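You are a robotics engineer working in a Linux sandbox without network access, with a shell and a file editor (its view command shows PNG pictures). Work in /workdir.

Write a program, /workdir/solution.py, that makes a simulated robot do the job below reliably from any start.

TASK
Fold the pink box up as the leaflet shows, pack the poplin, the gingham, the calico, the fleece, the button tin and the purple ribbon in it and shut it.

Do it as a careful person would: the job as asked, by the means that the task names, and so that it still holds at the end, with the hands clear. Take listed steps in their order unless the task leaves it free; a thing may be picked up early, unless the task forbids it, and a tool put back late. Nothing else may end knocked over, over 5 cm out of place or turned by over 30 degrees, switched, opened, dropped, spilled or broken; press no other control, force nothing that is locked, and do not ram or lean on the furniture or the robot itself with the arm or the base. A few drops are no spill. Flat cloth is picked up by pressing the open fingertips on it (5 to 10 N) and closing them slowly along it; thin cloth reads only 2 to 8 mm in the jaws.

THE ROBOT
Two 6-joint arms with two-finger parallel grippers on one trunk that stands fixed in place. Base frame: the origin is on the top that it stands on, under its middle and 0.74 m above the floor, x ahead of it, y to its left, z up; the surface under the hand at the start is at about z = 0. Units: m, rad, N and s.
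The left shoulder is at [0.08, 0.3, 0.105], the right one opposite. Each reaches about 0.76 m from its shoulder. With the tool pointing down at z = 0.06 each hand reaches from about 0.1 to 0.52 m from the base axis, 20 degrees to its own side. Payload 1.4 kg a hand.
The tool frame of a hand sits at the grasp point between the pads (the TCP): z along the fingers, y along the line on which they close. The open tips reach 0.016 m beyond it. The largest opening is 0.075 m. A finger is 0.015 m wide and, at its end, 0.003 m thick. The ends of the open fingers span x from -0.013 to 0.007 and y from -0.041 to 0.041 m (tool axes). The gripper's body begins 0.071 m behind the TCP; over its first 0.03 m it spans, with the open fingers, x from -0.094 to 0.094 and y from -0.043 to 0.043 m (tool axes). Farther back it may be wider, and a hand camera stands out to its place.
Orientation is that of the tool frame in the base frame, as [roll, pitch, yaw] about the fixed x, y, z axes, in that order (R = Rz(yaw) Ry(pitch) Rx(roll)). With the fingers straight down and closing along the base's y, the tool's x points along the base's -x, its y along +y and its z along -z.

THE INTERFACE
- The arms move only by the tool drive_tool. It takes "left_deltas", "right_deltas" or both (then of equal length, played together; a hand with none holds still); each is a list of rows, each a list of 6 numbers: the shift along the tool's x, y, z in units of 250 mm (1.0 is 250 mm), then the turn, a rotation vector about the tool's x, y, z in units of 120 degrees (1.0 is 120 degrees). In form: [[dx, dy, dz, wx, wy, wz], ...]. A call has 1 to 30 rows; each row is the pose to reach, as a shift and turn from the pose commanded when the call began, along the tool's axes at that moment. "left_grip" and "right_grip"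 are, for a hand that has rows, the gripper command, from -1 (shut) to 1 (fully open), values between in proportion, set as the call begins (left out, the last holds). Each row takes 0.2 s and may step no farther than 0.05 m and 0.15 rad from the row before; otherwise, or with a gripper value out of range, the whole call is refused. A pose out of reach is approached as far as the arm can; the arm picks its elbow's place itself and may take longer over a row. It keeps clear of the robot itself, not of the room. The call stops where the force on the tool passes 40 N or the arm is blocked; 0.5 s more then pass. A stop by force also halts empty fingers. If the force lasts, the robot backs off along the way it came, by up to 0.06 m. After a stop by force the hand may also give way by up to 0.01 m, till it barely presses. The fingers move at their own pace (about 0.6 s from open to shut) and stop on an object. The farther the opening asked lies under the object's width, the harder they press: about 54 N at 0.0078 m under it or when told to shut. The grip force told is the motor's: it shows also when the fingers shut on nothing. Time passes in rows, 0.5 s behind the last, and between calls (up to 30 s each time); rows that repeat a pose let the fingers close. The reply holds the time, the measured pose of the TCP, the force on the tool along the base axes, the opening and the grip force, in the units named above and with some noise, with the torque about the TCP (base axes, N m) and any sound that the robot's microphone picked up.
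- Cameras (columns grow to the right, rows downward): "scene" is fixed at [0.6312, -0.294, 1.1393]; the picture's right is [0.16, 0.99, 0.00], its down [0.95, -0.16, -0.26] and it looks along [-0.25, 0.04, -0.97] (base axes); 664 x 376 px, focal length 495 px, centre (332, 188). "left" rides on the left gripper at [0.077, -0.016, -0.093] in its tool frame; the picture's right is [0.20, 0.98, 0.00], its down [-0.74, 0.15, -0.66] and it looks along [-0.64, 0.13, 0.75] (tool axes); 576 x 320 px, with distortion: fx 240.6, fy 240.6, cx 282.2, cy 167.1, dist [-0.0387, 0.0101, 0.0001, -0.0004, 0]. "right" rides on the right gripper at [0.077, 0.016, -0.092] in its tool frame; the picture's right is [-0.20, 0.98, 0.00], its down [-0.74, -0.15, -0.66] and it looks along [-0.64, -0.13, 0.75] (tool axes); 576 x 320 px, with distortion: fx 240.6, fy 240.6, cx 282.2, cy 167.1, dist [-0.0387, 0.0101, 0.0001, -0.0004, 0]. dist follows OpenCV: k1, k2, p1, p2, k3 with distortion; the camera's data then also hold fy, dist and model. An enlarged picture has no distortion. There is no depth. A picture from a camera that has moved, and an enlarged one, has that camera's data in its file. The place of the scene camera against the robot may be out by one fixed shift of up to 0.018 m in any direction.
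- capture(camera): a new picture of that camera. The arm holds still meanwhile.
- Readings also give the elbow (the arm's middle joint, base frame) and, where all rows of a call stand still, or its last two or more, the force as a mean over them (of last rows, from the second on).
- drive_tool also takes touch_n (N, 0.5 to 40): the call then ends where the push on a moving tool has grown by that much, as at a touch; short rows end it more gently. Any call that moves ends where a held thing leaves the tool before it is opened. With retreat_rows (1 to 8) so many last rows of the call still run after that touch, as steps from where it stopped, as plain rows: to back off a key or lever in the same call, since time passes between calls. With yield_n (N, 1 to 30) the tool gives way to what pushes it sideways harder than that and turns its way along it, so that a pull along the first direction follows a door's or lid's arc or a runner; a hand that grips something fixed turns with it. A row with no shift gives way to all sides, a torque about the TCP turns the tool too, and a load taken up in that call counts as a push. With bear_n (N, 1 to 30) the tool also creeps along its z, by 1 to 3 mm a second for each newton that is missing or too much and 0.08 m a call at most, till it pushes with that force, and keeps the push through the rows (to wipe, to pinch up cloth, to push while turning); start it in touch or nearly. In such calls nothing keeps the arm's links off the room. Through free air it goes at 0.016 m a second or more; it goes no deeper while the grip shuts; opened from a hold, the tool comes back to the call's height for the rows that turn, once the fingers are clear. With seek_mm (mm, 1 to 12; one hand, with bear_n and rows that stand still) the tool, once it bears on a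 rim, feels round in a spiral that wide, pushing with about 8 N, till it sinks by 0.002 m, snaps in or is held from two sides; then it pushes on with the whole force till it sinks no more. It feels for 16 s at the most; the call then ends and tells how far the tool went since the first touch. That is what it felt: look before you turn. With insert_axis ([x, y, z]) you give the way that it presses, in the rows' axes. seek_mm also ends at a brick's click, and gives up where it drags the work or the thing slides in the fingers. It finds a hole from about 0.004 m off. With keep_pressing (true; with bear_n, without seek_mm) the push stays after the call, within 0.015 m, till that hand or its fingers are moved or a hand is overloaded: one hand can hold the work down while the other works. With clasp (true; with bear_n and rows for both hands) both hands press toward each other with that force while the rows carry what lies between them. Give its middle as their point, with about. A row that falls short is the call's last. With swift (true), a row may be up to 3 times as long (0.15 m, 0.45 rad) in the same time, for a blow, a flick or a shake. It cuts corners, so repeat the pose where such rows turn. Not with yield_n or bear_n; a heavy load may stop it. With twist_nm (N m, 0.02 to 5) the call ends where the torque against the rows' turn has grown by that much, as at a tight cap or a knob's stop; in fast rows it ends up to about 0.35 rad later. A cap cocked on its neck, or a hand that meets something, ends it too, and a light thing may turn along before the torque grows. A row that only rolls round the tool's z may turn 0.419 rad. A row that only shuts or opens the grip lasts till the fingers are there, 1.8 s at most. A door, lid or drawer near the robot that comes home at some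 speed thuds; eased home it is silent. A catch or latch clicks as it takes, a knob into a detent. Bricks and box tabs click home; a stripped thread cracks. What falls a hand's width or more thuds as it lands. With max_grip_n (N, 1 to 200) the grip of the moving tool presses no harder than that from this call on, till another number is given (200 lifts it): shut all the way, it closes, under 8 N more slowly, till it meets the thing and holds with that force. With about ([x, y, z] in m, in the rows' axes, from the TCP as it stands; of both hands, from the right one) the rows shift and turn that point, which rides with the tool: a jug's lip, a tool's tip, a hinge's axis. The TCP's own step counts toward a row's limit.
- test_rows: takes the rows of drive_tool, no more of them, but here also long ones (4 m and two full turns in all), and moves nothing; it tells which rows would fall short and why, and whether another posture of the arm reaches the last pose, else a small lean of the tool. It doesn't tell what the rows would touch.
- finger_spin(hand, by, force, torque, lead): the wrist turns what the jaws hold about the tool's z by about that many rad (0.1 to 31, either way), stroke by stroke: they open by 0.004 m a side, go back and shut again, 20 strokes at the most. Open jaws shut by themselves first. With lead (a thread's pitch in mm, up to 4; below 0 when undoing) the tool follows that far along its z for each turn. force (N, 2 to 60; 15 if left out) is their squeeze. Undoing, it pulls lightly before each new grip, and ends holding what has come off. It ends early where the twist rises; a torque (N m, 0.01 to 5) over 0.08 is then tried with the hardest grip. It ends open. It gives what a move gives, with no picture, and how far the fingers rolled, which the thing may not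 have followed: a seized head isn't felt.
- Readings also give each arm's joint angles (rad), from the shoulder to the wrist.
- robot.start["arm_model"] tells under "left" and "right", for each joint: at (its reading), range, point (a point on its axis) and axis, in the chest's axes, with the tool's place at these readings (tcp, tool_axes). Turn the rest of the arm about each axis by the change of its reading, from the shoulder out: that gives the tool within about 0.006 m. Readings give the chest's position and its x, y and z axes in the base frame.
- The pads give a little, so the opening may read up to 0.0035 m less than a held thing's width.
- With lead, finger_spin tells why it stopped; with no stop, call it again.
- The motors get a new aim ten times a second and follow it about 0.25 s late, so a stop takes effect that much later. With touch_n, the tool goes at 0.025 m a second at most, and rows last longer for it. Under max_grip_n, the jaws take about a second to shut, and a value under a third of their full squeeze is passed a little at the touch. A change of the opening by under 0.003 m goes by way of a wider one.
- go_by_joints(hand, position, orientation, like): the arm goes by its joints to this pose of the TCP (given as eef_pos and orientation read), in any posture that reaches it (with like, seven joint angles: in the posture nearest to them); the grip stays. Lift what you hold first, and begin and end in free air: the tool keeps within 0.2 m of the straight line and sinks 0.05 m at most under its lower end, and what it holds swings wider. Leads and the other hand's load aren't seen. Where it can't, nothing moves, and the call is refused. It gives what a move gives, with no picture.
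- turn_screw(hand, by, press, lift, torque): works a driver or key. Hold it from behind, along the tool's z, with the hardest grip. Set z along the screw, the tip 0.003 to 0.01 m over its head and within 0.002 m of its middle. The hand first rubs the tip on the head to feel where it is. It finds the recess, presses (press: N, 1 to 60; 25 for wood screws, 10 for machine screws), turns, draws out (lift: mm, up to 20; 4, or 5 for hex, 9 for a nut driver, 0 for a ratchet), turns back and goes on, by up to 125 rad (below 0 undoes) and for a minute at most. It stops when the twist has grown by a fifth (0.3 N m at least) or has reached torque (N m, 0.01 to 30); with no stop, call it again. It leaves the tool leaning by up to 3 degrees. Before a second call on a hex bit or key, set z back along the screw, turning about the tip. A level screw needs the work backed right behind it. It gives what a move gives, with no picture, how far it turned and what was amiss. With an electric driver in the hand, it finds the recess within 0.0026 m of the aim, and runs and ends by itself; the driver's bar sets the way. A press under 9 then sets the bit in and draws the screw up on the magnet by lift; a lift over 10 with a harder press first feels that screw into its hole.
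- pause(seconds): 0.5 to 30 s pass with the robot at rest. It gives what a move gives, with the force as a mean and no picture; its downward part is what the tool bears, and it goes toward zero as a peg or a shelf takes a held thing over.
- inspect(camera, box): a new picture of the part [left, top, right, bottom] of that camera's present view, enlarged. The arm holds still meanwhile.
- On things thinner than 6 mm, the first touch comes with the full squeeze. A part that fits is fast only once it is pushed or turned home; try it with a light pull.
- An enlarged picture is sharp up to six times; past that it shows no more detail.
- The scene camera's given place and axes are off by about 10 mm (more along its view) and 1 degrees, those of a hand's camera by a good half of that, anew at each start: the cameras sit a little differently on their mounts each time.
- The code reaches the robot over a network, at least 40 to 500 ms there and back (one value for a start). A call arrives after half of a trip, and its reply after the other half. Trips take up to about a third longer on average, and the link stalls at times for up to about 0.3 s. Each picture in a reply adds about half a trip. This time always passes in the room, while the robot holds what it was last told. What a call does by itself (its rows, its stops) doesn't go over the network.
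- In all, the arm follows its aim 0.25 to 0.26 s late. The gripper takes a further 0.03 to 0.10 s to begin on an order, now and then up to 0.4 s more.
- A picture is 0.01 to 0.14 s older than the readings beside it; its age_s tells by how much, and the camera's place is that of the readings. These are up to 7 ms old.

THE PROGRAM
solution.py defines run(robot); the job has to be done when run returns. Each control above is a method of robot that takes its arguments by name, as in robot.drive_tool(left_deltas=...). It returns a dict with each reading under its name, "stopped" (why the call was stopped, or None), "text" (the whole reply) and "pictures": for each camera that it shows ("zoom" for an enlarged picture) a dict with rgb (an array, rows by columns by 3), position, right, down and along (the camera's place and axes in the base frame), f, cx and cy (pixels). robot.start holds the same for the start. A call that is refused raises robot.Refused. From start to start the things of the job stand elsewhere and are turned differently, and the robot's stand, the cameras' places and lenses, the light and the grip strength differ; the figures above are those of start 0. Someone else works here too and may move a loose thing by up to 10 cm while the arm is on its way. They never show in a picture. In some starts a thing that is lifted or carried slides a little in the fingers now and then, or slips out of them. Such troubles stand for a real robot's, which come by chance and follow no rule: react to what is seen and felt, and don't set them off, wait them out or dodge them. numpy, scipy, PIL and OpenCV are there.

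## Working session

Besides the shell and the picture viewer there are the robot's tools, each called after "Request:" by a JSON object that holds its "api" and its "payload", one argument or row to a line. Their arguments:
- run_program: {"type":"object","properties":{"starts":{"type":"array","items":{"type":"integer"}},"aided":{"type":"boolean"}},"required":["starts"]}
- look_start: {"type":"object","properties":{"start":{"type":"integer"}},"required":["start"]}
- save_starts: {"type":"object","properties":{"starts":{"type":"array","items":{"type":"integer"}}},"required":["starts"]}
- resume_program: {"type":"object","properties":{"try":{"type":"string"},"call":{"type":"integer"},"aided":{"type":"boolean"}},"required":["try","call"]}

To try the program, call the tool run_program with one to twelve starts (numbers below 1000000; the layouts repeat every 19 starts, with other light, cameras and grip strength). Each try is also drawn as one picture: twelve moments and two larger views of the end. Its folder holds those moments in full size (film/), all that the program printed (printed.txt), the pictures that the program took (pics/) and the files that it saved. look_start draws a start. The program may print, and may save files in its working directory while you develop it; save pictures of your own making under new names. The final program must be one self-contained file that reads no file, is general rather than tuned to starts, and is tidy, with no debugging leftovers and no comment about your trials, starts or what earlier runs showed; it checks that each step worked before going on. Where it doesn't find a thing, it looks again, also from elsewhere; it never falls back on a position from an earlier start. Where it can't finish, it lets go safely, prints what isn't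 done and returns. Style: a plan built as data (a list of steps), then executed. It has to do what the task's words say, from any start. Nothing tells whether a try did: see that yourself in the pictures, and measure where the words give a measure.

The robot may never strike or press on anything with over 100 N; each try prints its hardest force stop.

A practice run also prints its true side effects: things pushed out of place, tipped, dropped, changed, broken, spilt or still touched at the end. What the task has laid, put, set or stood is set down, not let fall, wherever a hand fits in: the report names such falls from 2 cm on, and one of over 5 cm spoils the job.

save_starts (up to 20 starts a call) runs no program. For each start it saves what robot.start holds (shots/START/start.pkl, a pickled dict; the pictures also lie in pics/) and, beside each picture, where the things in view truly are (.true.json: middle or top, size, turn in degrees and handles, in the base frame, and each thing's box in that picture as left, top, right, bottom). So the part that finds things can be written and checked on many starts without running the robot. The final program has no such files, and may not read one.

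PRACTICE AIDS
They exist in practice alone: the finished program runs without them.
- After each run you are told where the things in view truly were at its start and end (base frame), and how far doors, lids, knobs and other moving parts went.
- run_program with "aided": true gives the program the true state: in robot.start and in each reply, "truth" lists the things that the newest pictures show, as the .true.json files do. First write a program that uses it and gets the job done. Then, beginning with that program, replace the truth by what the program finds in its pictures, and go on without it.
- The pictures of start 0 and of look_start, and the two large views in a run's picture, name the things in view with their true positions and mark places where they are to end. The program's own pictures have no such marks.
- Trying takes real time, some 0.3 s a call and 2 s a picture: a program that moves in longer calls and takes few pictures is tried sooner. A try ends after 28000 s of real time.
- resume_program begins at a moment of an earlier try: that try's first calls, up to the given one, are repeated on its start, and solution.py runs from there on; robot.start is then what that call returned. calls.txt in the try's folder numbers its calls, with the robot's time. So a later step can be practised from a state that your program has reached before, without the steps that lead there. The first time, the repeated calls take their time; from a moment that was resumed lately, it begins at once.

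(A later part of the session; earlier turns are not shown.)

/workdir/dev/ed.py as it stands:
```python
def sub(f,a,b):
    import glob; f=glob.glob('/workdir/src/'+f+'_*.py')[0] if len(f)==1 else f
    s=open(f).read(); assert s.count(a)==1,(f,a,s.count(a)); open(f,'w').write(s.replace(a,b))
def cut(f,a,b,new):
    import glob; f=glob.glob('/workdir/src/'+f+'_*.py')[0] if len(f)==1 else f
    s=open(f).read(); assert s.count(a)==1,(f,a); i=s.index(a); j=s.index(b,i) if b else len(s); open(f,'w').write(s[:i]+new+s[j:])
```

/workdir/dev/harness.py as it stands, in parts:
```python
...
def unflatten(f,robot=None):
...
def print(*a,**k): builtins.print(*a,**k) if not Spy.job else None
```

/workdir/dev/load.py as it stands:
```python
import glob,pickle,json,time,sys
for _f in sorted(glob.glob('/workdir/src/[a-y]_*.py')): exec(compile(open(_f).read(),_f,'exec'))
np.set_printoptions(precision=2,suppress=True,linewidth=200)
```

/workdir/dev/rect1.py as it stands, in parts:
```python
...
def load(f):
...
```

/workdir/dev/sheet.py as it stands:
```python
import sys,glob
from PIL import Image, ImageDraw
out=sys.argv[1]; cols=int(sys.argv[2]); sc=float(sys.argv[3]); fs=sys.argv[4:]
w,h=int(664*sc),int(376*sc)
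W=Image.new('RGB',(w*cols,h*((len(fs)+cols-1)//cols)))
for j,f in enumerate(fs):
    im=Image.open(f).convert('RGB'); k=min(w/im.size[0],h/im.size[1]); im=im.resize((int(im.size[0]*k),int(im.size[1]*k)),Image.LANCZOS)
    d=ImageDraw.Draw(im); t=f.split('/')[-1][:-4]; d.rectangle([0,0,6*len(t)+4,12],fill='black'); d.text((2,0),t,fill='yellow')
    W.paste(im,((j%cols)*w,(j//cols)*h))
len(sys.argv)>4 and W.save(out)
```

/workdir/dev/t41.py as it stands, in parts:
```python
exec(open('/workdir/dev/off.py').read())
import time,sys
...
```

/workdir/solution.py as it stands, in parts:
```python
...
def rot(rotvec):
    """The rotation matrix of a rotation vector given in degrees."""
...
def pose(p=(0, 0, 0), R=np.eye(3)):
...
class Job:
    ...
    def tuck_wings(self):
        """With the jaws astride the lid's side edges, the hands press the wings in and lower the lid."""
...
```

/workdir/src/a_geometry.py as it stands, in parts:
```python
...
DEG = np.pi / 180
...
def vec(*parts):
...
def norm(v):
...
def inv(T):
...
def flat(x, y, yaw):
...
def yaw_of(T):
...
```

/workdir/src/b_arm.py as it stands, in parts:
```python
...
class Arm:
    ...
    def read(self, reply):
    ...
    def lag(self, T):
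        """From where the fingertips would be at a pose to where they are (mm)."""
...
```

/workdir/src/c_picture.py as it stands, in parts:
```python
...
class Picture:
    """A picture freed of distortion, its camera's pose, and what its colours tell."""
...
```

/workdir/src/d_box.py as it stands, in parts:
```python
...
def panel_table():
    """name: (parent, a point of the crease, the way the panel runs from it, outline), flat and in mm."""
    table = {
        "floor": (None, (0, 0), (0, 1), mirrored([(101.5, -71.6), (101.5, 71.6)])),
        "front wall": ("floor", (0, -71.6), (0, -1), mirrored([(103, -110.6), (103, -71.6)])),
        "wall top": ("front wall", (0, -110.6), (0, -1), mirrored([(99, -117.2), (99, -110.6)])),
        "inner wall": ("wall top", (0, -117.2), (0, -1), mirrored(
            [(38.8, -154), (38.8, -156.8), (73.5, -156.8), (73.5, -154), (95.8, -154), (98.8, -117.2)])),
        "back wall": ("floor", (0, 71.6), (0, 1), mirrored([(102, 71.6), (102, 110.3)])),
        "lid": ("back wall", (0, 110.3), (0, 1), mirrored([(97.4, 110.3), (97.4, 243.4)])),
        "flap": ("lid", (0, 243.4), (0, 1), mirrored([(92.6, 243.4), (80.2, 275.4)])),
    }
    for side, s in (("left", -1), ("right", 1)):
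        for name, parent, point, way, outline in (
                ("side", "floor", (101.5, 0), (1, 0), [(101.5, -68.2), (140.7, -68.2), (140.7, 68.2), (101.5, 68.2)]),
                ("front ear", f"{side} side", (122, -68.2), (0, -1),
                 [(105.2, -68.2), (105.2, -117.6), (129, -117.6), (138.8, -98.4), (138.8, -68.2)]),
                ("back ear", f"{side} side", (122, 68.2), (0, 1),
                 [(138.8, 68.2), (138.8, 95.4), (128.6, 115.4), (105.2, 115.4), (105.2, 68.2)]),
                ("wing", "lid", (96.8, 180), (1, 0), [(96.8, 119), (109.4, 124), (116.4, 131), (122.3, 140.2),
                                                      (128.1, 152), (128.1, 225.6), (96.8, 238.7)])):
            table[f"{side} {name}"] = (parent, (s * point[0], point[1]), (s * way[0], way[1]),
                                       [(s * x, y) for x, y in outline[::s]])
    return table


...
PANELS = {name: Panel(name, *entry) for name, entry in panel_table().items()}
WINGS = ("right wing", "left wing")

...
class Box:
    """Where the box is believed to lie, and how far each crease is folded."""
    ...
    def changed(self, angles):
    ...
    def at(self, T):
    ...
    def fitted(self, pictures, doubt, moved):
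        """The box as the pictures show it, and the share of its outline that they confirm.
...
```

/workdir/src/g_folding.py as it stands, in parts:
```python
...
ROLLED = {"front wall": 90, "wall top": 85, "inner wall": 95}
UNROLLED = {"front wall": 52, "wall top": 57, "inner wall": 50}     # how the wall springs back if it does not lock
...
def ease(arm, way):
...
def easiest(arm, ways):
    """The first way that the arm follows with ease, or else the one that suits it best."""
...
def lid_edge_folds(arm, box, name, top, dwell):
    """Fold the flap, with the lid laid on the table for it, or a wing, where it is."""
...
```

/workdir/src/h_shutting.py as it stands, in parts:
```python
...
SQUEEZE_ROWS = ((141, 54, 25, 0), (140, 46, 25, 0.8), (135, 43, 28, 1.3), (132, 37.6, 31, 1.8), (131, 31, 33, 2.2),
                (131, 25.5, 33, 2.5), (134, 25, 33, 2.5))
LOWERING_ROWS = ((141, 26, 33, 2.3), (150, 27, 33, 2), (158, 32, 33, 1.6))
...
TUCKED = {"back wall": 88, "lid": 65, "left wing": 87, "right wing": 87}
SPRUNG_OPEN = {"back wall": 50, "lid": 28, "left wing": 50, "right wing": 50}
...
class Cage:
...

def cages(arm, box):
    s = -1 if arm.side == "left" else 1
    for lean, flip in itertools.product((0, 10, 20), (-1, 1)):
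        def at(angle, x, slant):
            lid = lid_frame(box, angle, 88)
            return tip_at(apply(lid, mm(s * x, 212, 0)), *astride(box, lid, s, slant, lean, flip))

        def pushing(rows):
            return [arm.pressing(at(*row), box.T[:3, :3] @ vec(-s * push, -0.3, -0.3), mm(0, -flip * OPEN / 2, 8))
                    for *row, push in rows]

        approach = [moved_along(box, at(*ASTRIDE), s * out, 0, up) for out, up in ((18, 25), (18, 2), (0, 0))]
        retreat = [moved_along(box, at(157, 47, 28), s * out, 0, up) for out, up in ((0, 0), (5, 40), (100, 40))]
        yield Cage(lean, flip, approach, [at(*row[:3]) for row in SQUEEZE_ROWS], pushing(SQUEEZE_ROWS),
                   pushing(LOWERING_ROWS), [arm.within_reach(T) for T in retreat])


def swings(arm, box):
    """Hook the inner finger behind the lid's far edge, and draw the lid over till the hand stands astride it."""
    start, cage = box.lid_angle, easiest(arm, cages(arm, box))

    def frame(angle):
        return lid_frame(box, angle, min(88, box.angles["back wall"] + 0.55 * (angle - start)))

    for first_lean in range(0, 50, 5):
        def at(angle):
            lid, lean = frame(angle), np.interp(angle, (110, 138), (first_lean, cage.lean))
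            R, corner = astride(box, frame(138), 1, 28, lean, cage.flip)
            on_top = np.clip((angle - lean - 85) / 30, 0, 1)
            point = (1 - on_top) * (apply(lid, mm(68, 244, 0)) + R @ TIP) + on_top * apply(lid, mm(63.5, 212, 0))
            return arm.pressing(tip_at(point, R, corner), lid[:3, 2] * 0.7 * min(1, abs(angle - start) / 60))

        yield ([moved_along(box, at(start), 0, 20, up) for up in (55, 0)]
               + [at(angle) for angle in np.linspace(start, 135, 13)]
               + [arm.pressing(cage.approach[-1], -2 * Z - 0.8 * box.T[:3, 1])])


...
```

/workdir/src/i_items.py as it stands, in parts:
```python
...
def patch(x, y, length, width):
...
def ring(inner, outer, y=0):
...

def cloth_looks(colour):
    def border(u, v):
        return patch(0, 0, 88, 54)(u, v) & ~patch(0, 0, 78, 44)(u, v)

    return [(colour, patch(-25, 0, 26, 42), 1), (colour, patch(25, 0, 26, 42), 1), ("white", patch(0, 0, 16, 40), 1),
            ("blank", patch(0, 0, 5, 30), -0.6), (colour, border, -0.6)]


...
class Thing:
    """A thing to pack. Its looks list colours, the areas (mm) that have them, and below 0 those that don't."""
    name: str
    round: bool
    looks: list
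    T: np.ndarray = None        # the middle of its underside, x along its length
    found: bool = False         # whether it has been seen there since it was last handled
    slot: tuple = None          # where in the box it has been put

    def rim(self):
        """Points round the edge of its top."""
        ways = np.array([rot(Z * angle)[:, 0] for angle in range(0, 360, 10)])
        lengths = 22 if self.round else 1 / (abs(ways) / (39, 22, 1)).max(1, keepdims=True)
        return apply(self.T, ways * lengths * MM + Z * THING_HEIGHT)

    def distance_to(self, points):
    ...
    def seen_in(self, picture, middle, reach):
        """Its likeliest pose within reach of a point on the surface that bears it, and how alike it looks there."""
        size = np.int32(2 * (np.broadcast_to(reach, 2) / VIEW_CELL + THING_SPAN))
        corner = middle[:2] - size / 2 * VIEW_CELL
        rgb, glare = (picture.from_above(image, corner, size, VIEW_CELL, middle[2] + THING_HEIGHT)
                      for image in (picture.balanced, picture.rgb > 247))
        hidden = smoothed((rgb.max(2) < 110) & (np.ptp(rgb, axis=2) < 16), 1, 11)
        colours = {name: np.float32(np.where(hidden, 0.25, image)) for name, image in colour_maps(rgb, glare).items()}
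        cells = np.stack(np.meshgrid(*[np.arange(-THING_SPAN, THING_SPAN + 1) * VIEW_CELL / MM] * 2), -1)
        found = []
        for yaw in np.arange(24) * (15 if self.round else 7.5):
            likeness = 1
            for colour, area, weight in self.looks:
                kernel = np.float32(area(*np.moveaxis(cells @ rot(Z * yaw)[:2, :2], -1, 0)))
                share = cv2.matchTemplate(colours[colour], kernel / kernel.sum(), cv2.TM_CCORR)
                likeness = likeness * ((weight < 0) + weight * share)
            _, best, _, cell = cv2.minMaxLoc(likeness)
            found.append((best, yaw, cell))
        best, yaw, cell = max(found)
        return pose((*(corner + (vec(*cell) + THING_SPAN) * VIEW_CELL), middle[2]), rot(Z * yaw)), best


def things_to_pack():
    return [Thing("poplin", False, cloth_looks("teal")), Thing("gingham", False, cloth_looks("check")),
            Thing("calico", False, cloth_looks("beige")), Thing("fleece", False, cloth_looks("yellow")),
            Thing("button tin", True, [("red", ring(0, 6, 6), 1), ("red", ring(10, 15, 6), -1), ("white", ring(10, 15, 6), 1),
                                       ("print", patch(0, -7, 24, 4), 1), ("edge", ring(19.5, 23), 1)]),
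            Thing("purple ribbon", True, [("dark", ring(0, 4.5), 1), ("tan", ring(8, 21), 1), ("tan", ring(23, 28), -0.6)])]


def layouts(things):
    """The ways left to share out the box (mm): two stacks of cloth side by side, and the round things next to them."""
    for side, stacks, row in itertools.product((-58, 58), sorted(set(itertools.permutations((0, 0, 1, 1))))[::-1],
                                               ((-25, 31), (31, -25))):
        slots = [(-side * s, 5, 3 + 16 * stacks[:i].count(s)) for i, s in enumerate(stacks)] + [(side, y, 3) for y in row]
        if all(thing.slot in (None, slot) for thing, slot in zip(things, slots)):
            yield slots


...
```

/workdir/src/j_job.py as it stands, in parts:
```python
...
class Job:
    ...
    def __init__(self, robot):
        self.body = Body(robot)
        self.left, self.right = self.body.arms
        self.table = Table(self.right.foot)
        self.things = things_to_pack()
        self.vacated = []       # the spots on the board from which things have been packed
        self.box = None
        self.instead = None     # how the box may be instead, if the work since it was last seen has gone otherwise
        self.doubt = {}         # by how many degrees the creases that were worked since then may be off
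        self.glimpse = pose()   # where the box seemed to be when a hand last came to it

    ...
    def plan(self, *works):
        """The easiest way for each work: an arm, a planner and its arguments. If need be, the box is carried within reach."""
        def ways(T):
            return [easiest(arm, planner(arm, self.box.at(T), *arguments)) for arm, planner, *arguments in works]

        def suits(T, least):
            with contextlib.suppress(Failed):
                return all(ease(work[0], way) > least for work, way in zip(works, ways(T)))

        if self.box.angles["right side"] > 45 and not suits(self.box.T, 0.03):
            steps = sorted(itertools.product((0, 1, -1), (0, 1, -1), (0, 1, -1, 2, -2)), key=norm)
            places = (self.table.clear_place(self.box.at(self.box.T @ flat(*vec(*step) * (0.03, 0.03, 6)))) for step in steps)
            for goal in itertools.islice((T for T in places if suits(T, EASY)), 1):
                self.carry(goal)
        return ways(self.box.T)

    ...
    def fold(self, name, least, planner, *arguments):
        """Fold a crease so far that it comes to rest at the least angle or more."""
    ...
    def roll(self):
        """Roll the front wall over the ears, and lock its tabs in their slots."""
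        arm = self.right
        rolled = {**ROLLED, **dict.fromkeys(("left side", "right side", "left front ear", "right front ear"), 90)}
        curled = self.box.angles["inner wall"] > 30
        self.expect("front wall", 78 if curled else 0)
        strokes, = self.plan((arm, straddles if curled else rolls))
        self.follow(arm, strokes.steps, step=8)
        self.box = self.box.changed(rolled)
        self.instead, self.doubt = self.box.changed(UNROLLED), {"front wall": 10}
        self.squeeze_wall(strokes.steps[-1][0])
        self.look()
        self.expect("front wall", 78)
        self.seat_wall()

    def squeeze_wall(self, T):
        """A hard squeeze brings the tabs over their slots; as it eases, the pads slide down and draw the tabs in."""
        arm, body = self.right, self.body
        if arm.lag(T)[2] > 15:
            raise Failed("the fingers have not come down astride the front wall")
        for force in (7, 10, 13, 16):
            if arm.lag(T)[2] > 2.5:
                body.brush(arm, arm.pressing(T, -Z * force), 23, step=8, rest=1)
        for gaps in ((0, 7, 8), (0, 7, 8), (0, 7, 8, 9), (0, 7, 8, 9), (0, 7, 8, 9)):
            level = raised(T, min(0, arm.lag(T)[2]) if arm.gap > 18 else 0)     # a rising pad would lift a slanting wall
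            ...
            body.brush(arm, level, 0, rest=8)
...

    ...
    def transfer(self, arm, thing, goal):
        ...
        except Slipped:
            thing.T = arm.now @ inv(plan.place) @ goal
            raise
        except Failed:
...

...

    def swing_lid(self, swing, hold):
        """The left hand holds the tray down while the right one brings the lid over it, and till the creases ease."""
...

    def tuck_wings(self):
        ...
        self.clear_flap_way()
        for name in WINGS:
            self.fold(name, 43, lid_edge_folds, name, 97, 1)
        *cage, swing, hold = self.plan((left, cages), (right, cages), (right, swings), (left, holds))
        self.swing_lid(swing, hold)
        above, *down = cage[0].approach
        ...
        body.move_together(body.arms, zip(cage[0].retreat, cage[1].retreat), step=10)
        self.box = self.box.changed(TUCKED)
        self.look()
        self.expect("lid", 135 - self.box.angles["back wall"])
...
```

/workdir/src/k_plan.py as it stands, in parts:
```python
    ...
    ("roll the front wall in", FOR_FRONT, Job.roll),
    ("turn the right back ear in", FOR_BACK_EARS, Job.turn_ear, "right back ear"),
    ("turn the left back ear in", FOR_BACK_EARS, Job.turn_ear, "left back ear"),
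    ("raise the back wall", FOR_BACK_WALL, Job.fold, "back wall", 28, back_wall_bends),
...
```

```bash
cd /workdir; cp -r src old/src16; cat > /tmp/e.py <<'E'
exec(open('dev/ed.py').read())
# a fallen tin may lie upside down
sub('i','''    looks: list
''','''    looks: list
    underside: list = None      # how it looks upside down, if that differs
''')
sub('i','''    slot: tuple = None ''','''    fallen: bool = False        # whether it has ever slipped from the jaws
    slot: tuple = None ''')
sub('i','''        found = []
        for yaw in np.arange(24) * (15 if self.round else 7.5):
            likeness = 1
            for colour, area, weight in self.looks:
''','''        sides = [(self.looks, yaw) for yaw in np.arange(24) * (15 if self.round else 7.5)]
        if self.fallen and self.underside:
            sides.append((self.underside, 0))
        found = []
        for looks, yaw in sides:
            likeness = 1
            for colour, area, weight in looks:
''')
cut('i','def things_to_pack():','def layouts(','''def things_to_pack():
    tin_rim = ("edge", ring(19.5, 23), 1)
    tin_lid = [("red", ring(0, 6, 6), 1), ("red", ring(10, 15, 6), -1), ("white", ring(10, 15, 6), 1),
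               ("print", patch(0, -7, 24, 4), 1), tin_rim]
    tin_bottom = [("white", ring(0, 19), 1), ("white", ring(25, 30), -0.4), ("edge", ring(0, 16), -1), tin_rim, tin_rim]
    return [Thing("poplin", False, cloth_looks("teal")), Thing("gingham", False, cloth_looks("check")),
            Thing("calico", False, cloth_looks("beige")), Thing("fleece", False, cloth_looks("yellow")),
            Thing("button tin", True, tin_lid, tin_bottom),
            Thing("purple ribbon", True, [("dark", ring(0, 4.5), 1), ("tan", ring(8, 21), 1), ("tan", ring(23, 28), -0.6)])]


''')
sub('j','''            thing.T = arm.now @ inv(plan.place) @ goal
''','''            thing.T, thing.fallen = arm.now @ inv(plan.place) @ goal, True
''')
# a roll that has missed
sub('j','''        if arm.lag(T)[2] > 15:
''','''        if arm.lag(T)[2] > 15:
            self.box = self.instead.changed({"inner wall": 3})
''')
# a second tuck
sub('h','''def cages(arm, box):
    s = -1 if arm.side == "left" else 1
''','''def cages(arm, box, deeper=0):
    """Come astride a wing, press it in, by so many mm deeper than the rows tell, and lower the lid."""
    s = -1 if arm.side == "left" else 1
    squeeze, lowering = ([(angle, x - deeper * push / SQUEEZE_ROWS[-1][3], slant, push) for angle, x, slant, push in rows]
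                         for rows in (SQUEEZE_ROWS, LOWERING_ROWS))
''')
sub('h','''[at(*row[:3]) for row in SQUEEZE_ROWS], pushing(SQUEEZE_ROWS),
                   pushing(LOWERING_ROWS), [''','''[at(*row[:3]) for row in squeeze], pushing(squeeze), pushing(lowering),
                   [''')
sub('j','''        self.box = None
''','''        self.tucks = 0          # how often the hands have pressed the wings in
        self.box = None
''')
sub('j','''        for name in WINGS:
            self.fold(name, 43, lid_edge_folds, name, 97, 1)
        *cage, swing, hold = self.plan((left, cages), (right, cages), (right, swings), (left, holds))
''','''        self.match_wings()
        deeper = 2.5 * min(self.tucks, 2)
        *cage, swing, hold = self.plan((left, cages, deeper), (right, cages, deeper), (right, swings), (left, holds))
''')
sub('j','''        self.box = self.box.changed(TUCKED)
''','''        self.box, self.tucks = self.box.changed(TUCKED), self.tucks + 1
''')
sub('j','''    def swing_lid(self, swing, hold):''','''    def match_wings(self):
        """Fold a wing again that is splayed, or far behind the other: pressed at once, only the softer would give."""
        lead = np.clip(max(self.box.angles[name] for name in WINGS) - 58, 0, 10) if self.tucks else 0
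        for name in WINGS:
            self.fold(name, 43 + lead, lid_edge_folds, name, 97 + 1.5 * lead, 1)

    def swing_lid(self, swing, hold):''')
E
python3 /tmp/e.py; sed -n 1,40p src/c_picture.py; cat runs/107_start223/pics/1047_left.json | tr -d ' \n' | cut -c1-600; echo; cat > dev/t42.py <<'E'
exec(open('/workdir/dev/off.py').read())
import json,sys
def P(f):
    d=json.load(open(f[:-4]+'.json')); d['rgb']=cv2.imread(f)[...,::-1].copy(); return Picture(d)
if sys.argv[1]=='tin':
    tin=things_to_pack()[4]; tin.fallen=True
    for n in ('1047_left','1050_left','1053_left','1056_left','1059_left','1062_left','1065_left','1068_left','1071_left','1077_right','1084_left','1087_left','1091_left'):
        p=P(f'runs/107_start223/pics/{n}.png'); T,l=tin.seen_in(p,vec(.28,.08,0),.15); print(n,(T[:2,3]*1000).round(),round(l,2))
if sys.argv[1]=='fp':
    tin=things_to_pack()[4]; tin.looks=tin.underside; o=[]
    for f in sorted(glob.glob('runs/107_start2[12][24569]/pics/6[0-9][0-9]_left.png'))[::4][:30]:
        T,l=tin.seen_in(P(f),vec(.3,.03,.008),.15); o.append(round(l,2))
    print('false',o)
if sys.argv[1]=='wing':
    for d in ('102_start47','105_start47','105_start145','106_start207','106_start203','106_start152'):
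        job=unflatten([f for f in glob.glob(f'runs/{d}/state_*.pkl') if pickle.load(open(f,'rb'))[0]==22][0])[0]
        b=job.box.changed(SPRUNG_OPEN); o=[]
        for arm,name in ((job.left,'left wing'),(job.right,'right wing')):
            for top in (97,105,112):
                try: o.append(round(ease(arm,easiest(arm,lid_edge_folds(arm,b,name,top,1))),2))
                except Failed: o.append(None)
            o.append([ (c.lean,c.flip,round(ease(arm,c),2)) for dp in (0,5) for c in [easiest(arm,cages(arm,b,dp))]])
        print(d,str(o).replace('np.float64',''))
E
for k in tin fp wing; do timeout 60 python3 dev/t42.py $k > /tmp/$k.txt 2>&1 & done; wait; cat /tmp/tin.txt /tmp/fp.txt /tmp/wing.txt
```

```text
# ---------------------------------------------------------------- pictures

MAP_CORNER, MAP_CELL = vec(-0.25, -0.95), 4 * MM
MAP = np.stack(np.meshgrid(np.arange(300), np.arange(400), 0), -1)[:, :, 0] * MAP_CELL + (*MAP_CORNER, 0)


def sample(image, pixels):
    return map_coordinates(image, [pixels[..., 1], pixels[..., 0]], order=1, mode="nearest")


def blur(image, sigma):
    return cv2.GaussianBlur(image, (0, 0), sigma)


def grow(mask, size):
    return cv2.dilate(mask.astype(np.uint8), np.ones((size, size), np.uint8)) > 0


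class Picture:
    """A picture freed of distortion, its camera's pose, and what its colours tell."""

    def __init__(self, data):
        self.f, self.centre = data["f"], vec(data["cx"], data["cy"]) - 0.5
        left, _, right = np.linalg.svd(np.c_[data["right"], data["down"], data["along"]])
        self.camera = pose(data["position"], left @ right)
        self.joints = None
        rgb = np.asarray(data["rgb"], np.float32)
        if data.get("dist") is not None:
            lens = lambda fy: vec((self.f, 0, self.centre[0]), (0, fy, self.centre[1]), (0, 0, 1))
            rgb = cv2.undistort(rgb, lens(data["fy"]), vec(*data["dist"]), None, lens(self.f))
        self.rgb = rgb
        r, g, b = cv2.split(blur(rgb, 0.8))
        total = r + g + b + 30
        self.light = np.log(total)
        self.rosy = r + b - 2 * g
        self.pink = (self.rosy > np.interp(r, (215, 245), (0.05, 0.022)) * total) & (r > b)
        self.green = (g - r > 0.035 * total) & (g >= b)
        smooth = cv2.blur(rgb, (5, 5))
        top, colour = smooth.max(2), np.ptp(smooth, axis=2)
        distant = norm(self.camera[:3, 3]) > 0.95
{"position":[0.1882,0.1191,0.2427],"right":[0.6004,0.799,-0.0309],"down":[0.5899,-0.4165,0.6918],"along":[0.5399,-0.4337,-0.7214],"f":240.6,"cx":282.2,"cy":167.1,"fy":240.6,"dist":[-0.0387,0.0101,0.0001,-0.0004,0],"model":"radial","age_s":0.076}

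1047_left [265.  30.] 0.88
1050_left [264.  29.] 0.63
1053_left [343.  60.] 0.19
1056_left [270.  26.] 0.71
1059_left [266.  33.] 0.6
1062_left [194. 160.] 0.23
1065_left [271.  29.] 0.35
1068_left [264.  27.] 0.88
1071_left [264.  33.] 0.62
1077_right [374.  95.] 0.15
1084_left [192. 160.] 0.18
1087_left [265.  33.] 0.75
1091_left [400. 143.] 0.16
false [0.19, 0.21, 0.32, 0.34, 0.39, 0.4, 0.25, 0.38, 0.44, 0.38]
Traceback (most recent call last):
  File "/workdir/dev/t42.py", line 22, in <module>
    o.append([ (c.lean,c.flip,round(ease(arm,c),2)) for dp in (0,5) for c in [easiest(arm,cages(arm,b,dp))]])
                                                                              ~~~~~~~^^^^^^^^^^^^^^^^^^^^^
  File "/workdir/src/g_folding.py", line 50, in easiest
    raise Failed(f"the work is out of the {arm.side} arm's reach")
Failed: the work is out of the left arm's reach
```

```bash
cd /workdir; cat > /tmp/e.py <<'E'
exec(open('dev/ed.py').read())
sub('dev/t42.py','''            o.append([ (c.lean,c.flip,round(ease(arm,c),2)) for dp in (0,5) for c in [easiest(arm,cages(arm,b,dp))]])''','''            o.append([round(max(ease(arm,c) for c in cages(arm,b,dp)),2) for dp in (0,2.5,5)])''')
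sub('dev/t42.py','''o.append(round(l,2))
    print('false',o)''','''print(f[14:17],f[-12:],(T[:2,3]*1000).round(),round(l,2))''')
sub('dev/t42.py',"[::4][:30]","[::2][:30]")
E
python3 /tmp/e.py; for k in fp wing; do timeout 60 python3 dev/t42.py $k > /tmp/$k.txt 2>&1 & done; wait; cat /tmp/fp.txt /tmp/wing.txt
```

```text
212 624_left.png [345. 164.] 0.19
212 638_left.png [280. -82.] 0.2
212 682_left.png [262. -23.] 0.21
214 609_left.png [297. -28.] 0.26
215 605_left.png [388. 136.] 0.32
215 639_left.png [259.  16.] 0.33
215 673_left.png [422. 110.] 0.34
215 691_left.png [288. -23.] 0.35
216 603_left.png [354.  43.] 0.39
216 614_left.png [315.  -5.] 0.47
216 624_left.png [350.  51.] 0.4
216 643_left.png [316.  -5.] 0.48
216 656_left.png [172.  75.] 0.25
216 688_left.png [386. 126.] 0.25
219 606_left.png [190. -23.] 0.38
222 605_left.png [447. -62.] 0.21
222 627_left.png [345.  36.] 0.44
222 633_left.png [332.  69.] 0.35
222 639_left.png [346.  33.] 0.38
222 659_left.png [236. -42.] 0.27
102_start47 [(0.2), None, None, [(0.07), (0.01), (-0.08)], (0.13), (0.13), (0.13), [(0.24), (0.23), (0.23)]]
105_start47 [(0.22), None, None, [(0.29), (0.25), (0.22)], (0.13), (0.13), (0.13), [(0.14), (0.14), (0.13)]]
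105_start145 [(0.23), None, None, [(0.44), (0.41), (0.39)], (0.16), (0.16), (0.16), [(0.18), (0.17), (0.17)]]
106_start207 [(0.25), None, None, [(0.5), (0.5), (0.49)], (0.14), (0.14), (0.14), [(0.19), (0.19), (0.19)]]
106_start203 [(0.25), (0.17), None, [(0.46), (0.46), (0.46)], (0.17), (0.17), (0.17), [(0.24), (0.24), (0.24)]]
106_start152 [(0.22), (0.14), None, [(0.51), (0.5), (0.5)], (0.17), (0.17), (0.17), [(0.24), (0.24), (0.24)]]
```

```bash
cd /workdir; cat > /tmp/e.py <<'E'
exec(open('dev/ed.py').read())
cut('j','    def match_wings(self):','    def swing_lid(','')
sub('j','''        self.match_wings()
''','''        for name in WINGS:
            self.fold(name, 43, lid_edge_folds, name, 97, 1)
''')
sub('j','(right, swings), (left','(right, swings, deeper), (left')
sub('h','def swings(arm, box):','def swings(arm, box, deeper):')
sub('h','easiest(arm, cages(arm, box))','easiest(arm, cages(arm, box, deeper))')
cut('h','def cages(arm, box, deeper=0):','        def at(angle, x, slant):','''def cages(arm, box, deeper):
    """Come astride a wing, press it in, up to so many mm deeper than the rows tell, and lower the lid."""
    s = -1 if arm.side == "left" else 1
    for lean, flip, extra in itertools.product((0, 10, 20), (-1, 1), np.arange(deeper, -1, -2.5)):
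        squeeze, lowering = ([(angle, x - extra * push / SQUEEZE_ROWS[-1][3], slant, push) for angle, x, slant, push in rows]
                             for rows in (SQUEEZE_ROWS, LOWERING_ROWS))

''')
cut('i','''    tin_rim = ("edge"''','''    return [Thing("poplin"''','''    tin_lid = [("red", ring(0, 6, 6), 1), ("red", ring(10, 15, 6), -1), ("white", ring(10, 15, 6), 1),
               ("print", patch(0, -7, 24, 4), 1), ("edge", ring(19.5, 23), 1)]
    tin_bottom = [("white", ring(0, 19), 1), ("edge", ring(0, 16), -1), *[("edge", rim_sixth(k), 1) for k in range(6)]]
''')
sub('i','def cloth_looks(','''def rim_sixth(k):
    return lambda u, v: ring(20, 23)(u, v) & (np.arctan2(v, u) // (60 * DEG) % 6 == k)


def cloth_looks(''')
E
python3 /tmp/e.py; for k in tin fp wing; do timeout 60 python3 dev/t42.py $k > /tmp/$k.txt 2>&1 & done; wait; cat /tmp/tin.txt /tmp/fp.txt /tmp/wing.txt; cat dev/dry.py | head -50; sed -n '/def fitted/,/def searched/p' src/d_box.py
```

```text
1047_left [265.  30.] 0.88
1050_left [264.  29.] 0.63
1053_left [225. 174.] 0.05
1056_left [270.  26.] 0.73
1059_left [266.  35.] 0.19
1062_left [225. 197.] 0.11
1065_left [222. 203.] 0.09
1068_left [264.  27.] 0.91
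1071_left [264.  33.] 0.64
1077_right [369. -39.] 0.05
1084_left [235. 194.] 0.05
1087_left [265.  33.] 0.74
1091_left [205. 169.] 0.03
212 624_left.png [308. 176.] 0.14
212 638_left.png [280. -82.] 0.2
212 682_left.png [264. -78.] 0.03
214 609_left.png [231.  24.] 0.1
215 605_left.png [306.  16.] 0.18
215 639_left.png [259.  16.] 0.11
215 673_left.png [422. 110.] 0.23
215 691_left.png [290. -18.] 0.13
216 603_left.png [216.  69.] 0.21
216 614_left.png [315.  -6.] 0.19
216 624_left.png [348.  52.] 0.15
216 643_left.png [316.  -6.] 0.2
216 656_left.png [208.  88.] 0.18
216 688_left.png [344.  48.] 0.09
219 606_left.png [291. -54.] 0.15
222 605_left.png [448. -23.] 0.08
222 627_left.png [171. 135.] 0.19
222 633_left.png [279. 146.] 0.22
222 639_left.png [346.  33.] 0.13
222 659_left.png [447. -90.] 0.09
102_start47 [(0.2), None, None, [(0.07), (0.07), (0.07)], (0.13), (0.13), (0.13), [(0.24), (0.24), (0.24)]]
105_start47 [(0.22), None, None, [(0.29), (0.29), (0.29)], (0.13), (0.13), (0.13), [(0.14), (0.14), (0.14)]]
105_start145 [(0.23), None, None, [(0.44), (0.44), (0.44)], (0.16), (0.16), (0.16), [(0.18), (0.18), (0.18)]]
106_start207 [(0.25), None, None, [(0.5), (0.5), (0.5)], (0.14), (0.14), (0.14), [(0.19), (0.19), (0.19)]]
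106_start203 [(0.25), (0.17), None, [(0.46), (0.46), (0.46)], (0.17), (0.17), (0.17), [(0.24), (0.24), (0.24)]]
106_start152 [(0.22), (0.14), None, [(0.51), (0.51), (0.51)], (0.17), (0.17), (0.17), [(0.24), (0.24), (0.24)]]
# kinematic dry run: dry.py RUN CALL
import sys,glob,pickle,os
src=open('/workdir/solution.py').read(); os.makedirs('/tmp/dry',exist_ok=True); os.chdir('/tmp/dry')
exec(compile(src,'/workdir/solution.py','exec'))
f=[f for f in glob.glob(f'/workdir/runs/{sys.argv[1]}*/state_*.pkl') if pickle.load(open(f,'rb'))[1]==int(sys.argv[2])][0]
i,n,_,(d,l,r,b,bd)=pickle.load(open(f,'rb')); ST=pickle.load(open('/workdir/shots/15/start.pkl','rb'))
class Mock:
    Refused=RuntimeError
    def __init__(s):
        s.T={'left':l['command'],'right':r['command']}; s.g={'left':.075,'right':.075}; s.t=float(f.split('state_')[1].split('_')[0]); s.start=s.rep(); s.start['right_eef_pos'][0]=float(f[:-4].split('_')[-1])
    def rep(s):
        o=dict(stopped=None,text='',clock=round(s.t,1))
        for h,T in s.T.items(): o.update({h+'_eef_pos':list(T[:3,3]),h+'_orientation':Rotation.from_matrix(T[:3,:3]).as_euler('xyz'),h+'_force':[0,0,0],h+'_torque':[0,0,0],h+'_finger_gap':s.g[h]})
        return o
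    def drive_tool(s,**k):
        for h in s.T:
            if h+'_deltas' in k: x=np.array(k[h+'_deltas'][-1]); s.T[h]=s.T[h]@pose(x[:3]*.25,rot(x[3:]*120)); s.t+=.2*len(k[h+'_deltas'])+.7
            if h+'_grip' in k: s.g[h]=max(.002,(k[h+'_grip']+1)*.0375)
        return s.rep()
    def pause(s,seconds): s.t+=seconds; return s.rep()
    def capture(s,camera): return dict(pictures=ST['pictures'],text='')
Box.fitted=lambda s,*a,**k:s.changed({'back wall':10} if 12<s.angles['back wall']<20 else {})
_log=log
def log(*a):
    if len(sys.argv)>3 or str(a[0]).startswith(('Trace','==','#')) or 'Error' in str(a[0]) or 'Failed' in str(a[0]): print(*a)
run(Mock())
    def fitted(self, pictures, doubt, moved):
        """The box as the pictures show it, and the share of its outline that they confirm.

        doubt tells by how many degrees each crease may be off, moved by how many mm the whole box.
        """
        creases = list(doubt)
        spread = np.r_[moved, moved, moved / 3, list(doubt.values())]
        x = np.zeros(len(spread))
        for size in (1, 1, 0.5, 0.25, 0.12):
            for i in np.flatnonzero(spread * size > 1):
                probes = [x + np.eye(len(x))[i] * spread[i] * size * k for k in (0, -0.5, 0.5, -1, 1)]
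                x = max(probes, key=lambda t: self.stepped(t, creases).agreement(pictures) - 10 * norm(t / spread) ** 2)
        for reach in (12, 8, 6, 4, 4):
            box = self.stepped(x, creases)
            matches = [box.outline_matches(picture, reach) for picture in pictures]
            rows, errors = map(np.concatenate, zip(*[box.equations(*pair, creases) for pair in zip(pictures, matches)]))
            change = np.zeros(len(x))
            for _ in range(6):
                weights = 0.2 / (1 + ((errors + rows @ change) * 4 / reach) ** 2)
                normal = rows.T @ (weights[:, None] * rows) + np.diag(spread ** -2.0)
                change = -np.linalg.solve(normal, rows.T @ (weights * errors) + x / spread ** 2)
            x = x + change
        share = (abs(errors + rows @ change) < 2).sum() / (20 + sum(found.due for found in matches))
        return self.stepped(x, creases), share

    def searched(self, pictures):
```

```bash
cd /workdir; cat > dev/t43.py <<'E'
exec(open('/workdir/dev/off.py').read())
import json,sys
def P(f):
    d=json.load(open(f[:-4]+'.json')); d['rgb']=cv2.imread(f)[...,::-1].copy(); return Picture(d)
base={**dict.fromkeys(("left side", "right side", "left front ear", "right front ear"), 90),'left back ear':-16,'right back ear':-16}
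B=Box(flat(.365,-.451,-171)).changed(base)
for n in (352,356,361,365,372):
    p=P(f'runs/107_start213/pics/{n}_right.png'); o=[]
    for name,a in (('rolled',ROLLED),('unrolled',UNROLLED),('flat',{**UNROLLED,'inner wall':3})):
        b,s=B.changed(a).fitted([p],{'front wall':25},20); o.append((name,round(float(s),2),(b.T[:2,3]*1000).round().tolist(),round(b.angles['front wall'])))
    print(n,o)
for n in (315,330):
  for y in (-.39,-.41):
    p=P(f'runs/107_start213/pics/{n}_right.png'); b,s=Box(flat(.36,y,-174)).changed({**base,'front wall':48,'wall top':42*(n>320)}).fitted([p],{'front wall':15,'wall top':15},20); print(n,round(s,2),b.T[:2,3],yaw_of(b.T),b.angles['front wall'],b.angles['wall top'])
E
python3 dev/t43.py; python3 - <<'E'
import glob,json,numpy as np,os
ref=json.load(open('/workdir/runs/107_start213/pics/334_right.json')); fs=[]
for s in (213,212,214,215,216,217,219,220,221):
    c=[(np.linalg.norm(np.subtract(d['along'],ref['along']))+np.linalg.norm(np.subtract(d['right'],ref['right']))+5*np.linalg.norm(np.subtract(d['position'],ref['position'])),f,d['position']) for f in glob.glob(f'/workdir/runs/107_start{s}/pics/[34]??_right.json') for d in [json.load(open(f))]]
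    print(min(c)); fs.append(min(c)[1][:-5]+'.png')
os.system('python3 /workdir/dev/sheet.py /tmp/a.png 3 1 '+' '.join(fs))
E
```

```text
352 [('rolled', 0.3, [355.0, -411.0], 90), ('unrolled', 0.3, [353.0, -412.0], 94), ('flat', 0.29, [357.0, -411.0], 87)]
356 [('rolled', 0.29, [363.0, -417.0], 90), ('unrolled', 0.26, [363.0, -417.0], 49), ('flat', 0.27, [363.0, -417.0], 50)]
361 [('rolled', 0.46, [359.0, -411.0], 57), ('unrolled', 0.42, [360.0, -443.0], 28), ('flat', 0.59, [361.0, -442.0], 58)]
365 [('rolled', 0.57, [353.0, -396.0], 82), ('unrolled', 0.56, [356.0, -423.0], 24), ('flat', 0.7, [360.0, -450.0], 53)]
372 [('rolled', 0.32, [359.0, -433.0], 67), ('unrolled', 0.35, [358.0, -417.0], 91), ('flat', 0.37, [362.0, -417.0], 79)]
315 0.44 [ 0.36 -0.4 ] -173.59361299378446 50.58220506759426 9.384547441224965
315 0.43 [ 0.36 -0.4 ] -173.59019990237817 50.56903583082839 9.396821507967767
330 0.38 [ 0.36 -0.38] -175.87178453717996 70.44407417094857 49.15830634630403
330 0.4 [ 0.36 -0.38] -176.0141425114577 71.9249560052497 46.21412077602377
(np.float64(0.0), '/workdir/runs/107_start213/pics/334_right.json', [0.2703, -0.3452, 0.2008])
(np.float64(0.26285482013326983), '/workdir/runs/107_start212/pics/342_right.json', [0.2543, -0.3302, 0.1916])
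(np.float64(0.16244676141782283), '/workdir/runs/107_start214/pics/364_right.json', [0.2802, -0.3302, 0.2043])
(np.float64(0.1626807777533128), '/workdir/runs/107_start215/pics/396_right.json', [0.2631, -0.3481, 0.1928])
(np.float64(0.1512730717444194), '/workdir/runs/107_start216/pics/403_right.json', [0.2725, -0.3508, 0.1997])
(np.float64(0.13315173563267624), '/workdir/runs/107_start217/pics/421_right.json', [0.2704, -0.3377, 0.201])
(np.float64(0.17823763975935747), '/workdir/runs/107_start219/pics/399_right.json', [0.269, -0.3258, 0.199])
(np.float64(0.0860410399590132), '/workdir/runs/107_start220/pics/353_right.json', [0.268, -0.3444, 0.1959])
(np.float64(0.2289208246402473), '/workdir/runs/107_start221/pics/339_right.json', [0.2617, -0.3295, 0.1968])
```

View /tmp/a.png

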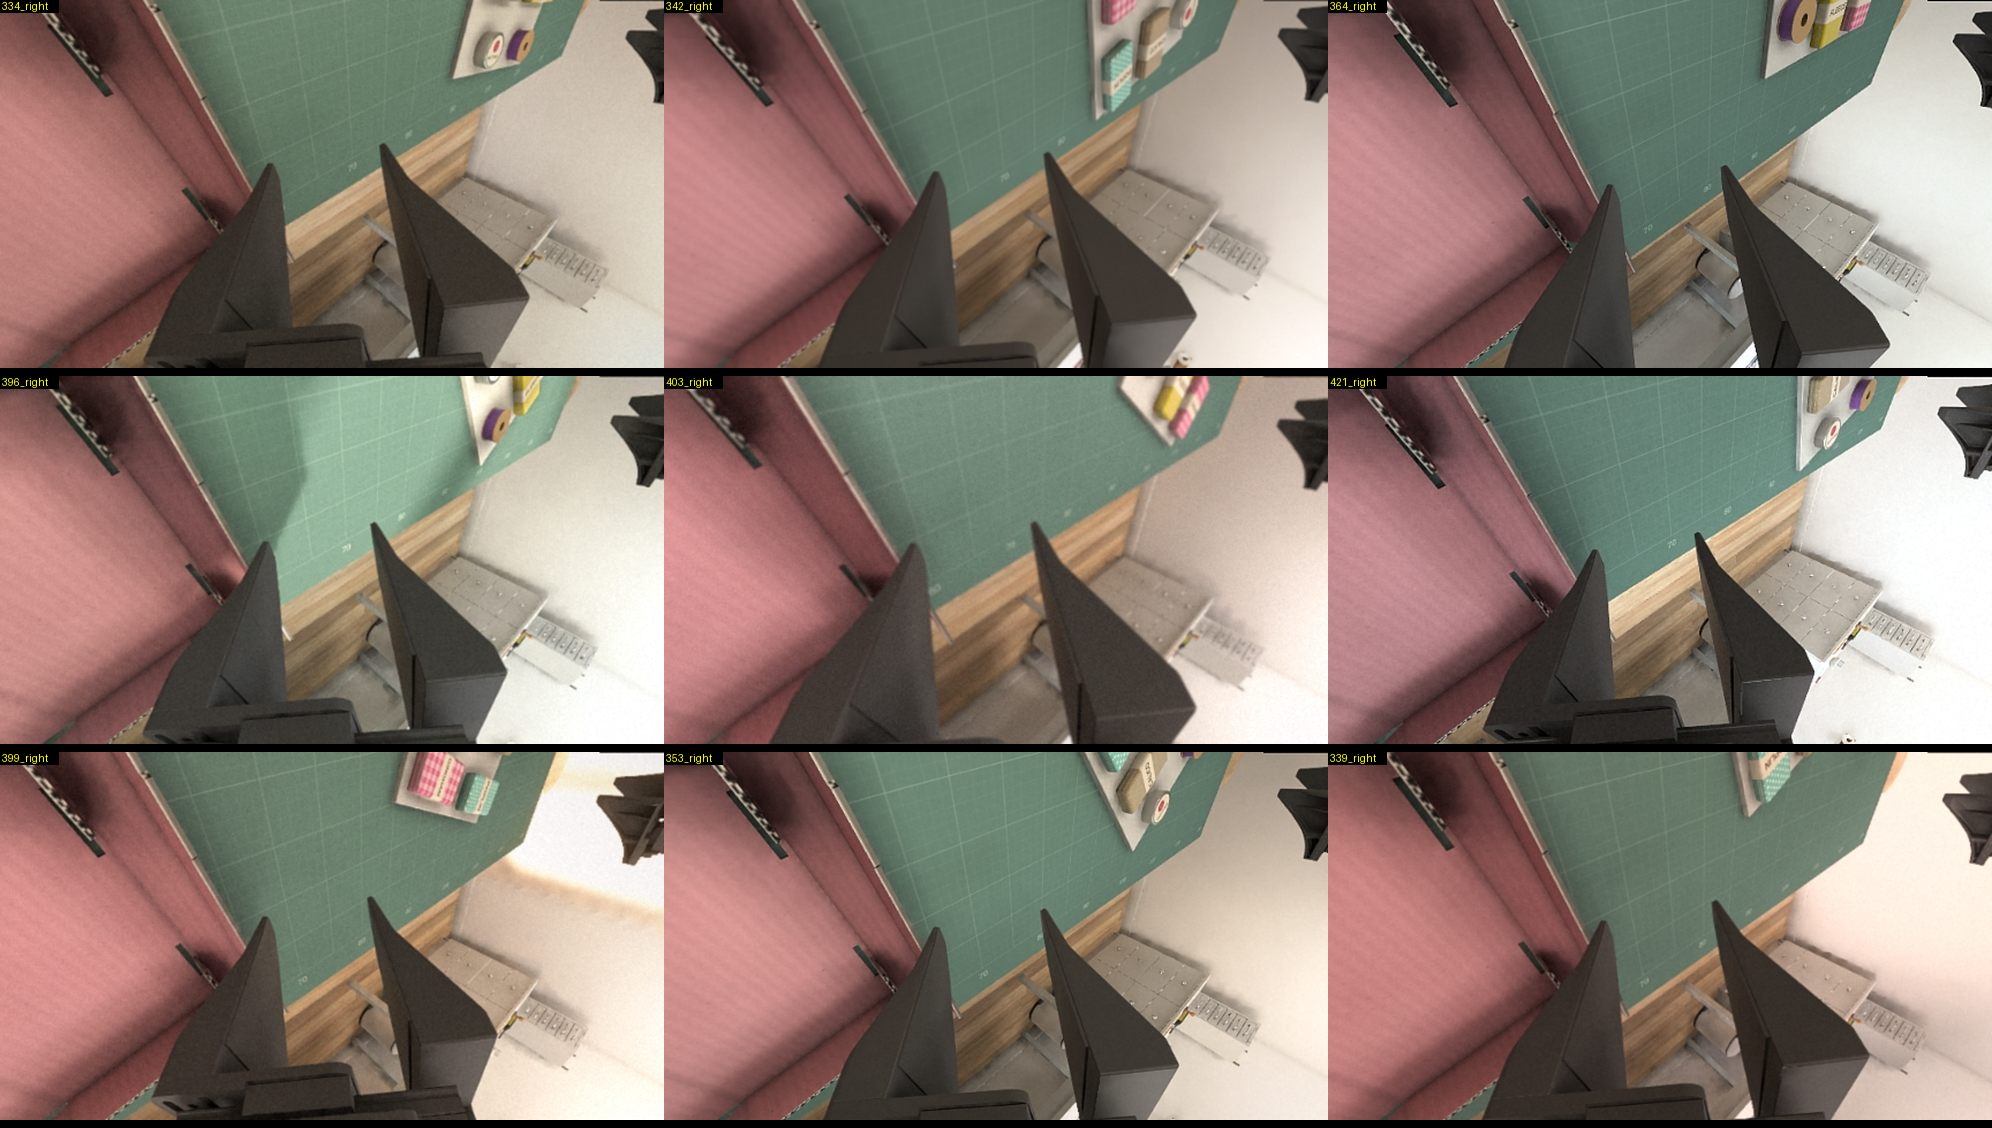

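```bash
cd /workdir; cat > dev/t44.py <<'E'
exec(open('/workdir/dev/off.py').read())
for d,n in (('105_start47',0),('105_start47',2),('106_start203',1)):
    job=unflatten([f for f in glob.glob(f'runs/{d}/state_*.pkl') if pickle.load(open(f,'rb'))[0]==22][0])[0]; job.tucks=n; job.vacated=[]
    class R:
        Refused=RuntimeError; drive_tool=pause=None
    job.body.robot=R; calls=[]
    def order(control,**k):
        calls.append(k)
        for a in job.body.arms:
            if a.side+'_deltas' in k: x=np.array(k[a.side+'_deltas'][-1]); a.reading=a.command@pose(x[:3]*.25,rot(x[3:]*120))
        return dict(stopped=None,text='')
    job.body.order=order; job.body.picture=lambda *a:None; job.look=job.check_box=job.clear_flap_way=lambda *a:None
    job.tuck_wings(); print(d,job.tucks,len(calls),job.box.lid_angle)
E
python3 dev/t44.py 2>&1 | tail; cat src/[a-y]_*.py > solution.py; cp solution.py old/solution_108.py; python3 -c "import solution; print(len(solution.PLAN), [t.underside is None for t in solution.things_to_pack()])"; diff old/solution_107.py solution.py
```

```text
105_start47 1 20 153
105_start47 3 20 153
106_start203 2 20 153
25 [True, True, True, True, False, True]
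1157c1157,1158
< def cages(arm, box):
---
> def cages(arm, box, deeper):
>     """Come astride a wing, press it in, up to so many mm deeper than the rows tell, and lower the lid."""
1159c1160,1163
<     for lean, flip in itertools.product((0, 10, 20), (-1, 1)):
---
>     for lean, flip, extra in itertools.product((0, 10, 20), (-1, 1), np.arange(deeper, -1, -2.5)):
>         squeeze, lowering = ([(angle, x - extra * push / SQUEEZE_ROWS[-1][3], slant, push) for angle, x, slant, push in rows]
>                              for rows in (SQUEEZE_ROWS, LOWERING_ROWS))
> 
1170,1171c1174,1175
<         yield Cage(lean, flip, approach, [at(*row[:3]) for row in SQUEEZE_ROWS], pushing(SQUEEZE_ROWS),
<                    pushing(LOWERING_ROWS), [arm.within_reach(T) for T in retreat])
---
>         yield Cage(lean, flip, approach, [at(*row[:3]) for row in squeeze], pushing(squeeze), pushing(lowering),
>                    [arm.within_reach(T) for T in retreat])
1174c1178
< def swings(arm, box):
---
> def swings(arm, box, deeper):
1176c1180
<     start, cage = box.lid_angle, easiest(arm, cages(arm, box))
---
>     start, cage = box.lid_angle, easiest(arm, cages(arm, box, deeper))
1256a1261,1264
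> def rim_sixth(k):
>     return lambda u, v: ring(20, 23)(u, v) & (np.arctan2(v, u) // (60 * DEG) % 6 == k)
> 
> 
1270a1279
>     underside: list = None      # how it looks upside down, if that differs
1272a1282
>     fallen: bool = False        # whether it has ever slipped from the jaws
1292a1303,1305
>         sides = [(self.looks, yaw) for yaw in np.arange(24) * (15 if self.round else 7.5)]
>         if self.fallen and self.underside:
>             sides.append((self.underside, 0))
1294c1307
<         for yaw in np.arange(24) * (15 if self.round else 7.5):
---
>         for looks, yaw in sides:
1296c1309
<             for colour, area, weight in self.looks:
---
>             for colour, area, weight in looks:
1306a1320,1322
>     tin_lid = [("red", ring(0, 6, 6), 1), ("red", ring(10, 15, 6), -1), ("white", ring(10, 15, 6), 1),
>                ("print", patch(0, -7, 24, 4), 1), ("edge", ring(19.5, 23), 1)]
>     tin_bottom = [("white", ring(0, 19), 1), ("edge", ring(0, 16), -1), *[("edge", rim_sixth(k), 1) for k in range(6)]]
1309,1310c1325
<             Thing("button tin", True, [("red", ring(0, 6, 6), 1), ("red", ring(10, 15, 6), -1), ("white", ring(10, 15, 6), 1),
<                                        ("print", patch(0, -7, 24, 4), 1), ("edge", ring(19.5, 23), 1)]),
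---
>             Thing("button tin", True, tin_lid, tin_bottom),
1376a1392
>         self.tucks = 0          # how often the hands have pressed the wings in
1637a1654
>             self.box = self.instead.changed({"inner wall": 3})
1781c1798
<             thing.T = arm.now @ inv(plan.place) @ goal
---
>             thing.T, thing.fallen = arm.now @ inv(plan.place) @ goal, True
1863c1880,1881
<         *cage, swing, hold = self.plan((left, cages), (right, cages), (right, swings), (left, holds))
---
>         deeper = 2.5 * min(self.tucks, 2)
>         *cage, swing, hold = self.plan((left, cages, deeper), (right, cages, deeper), (right, swings, deeper), (left, holds))
1877c1895
<         self.box = self.box.changed(TUCKED)
---
>         self.box, self.tucks = self.box.changed(TUCKED), self.tucks + 1
```

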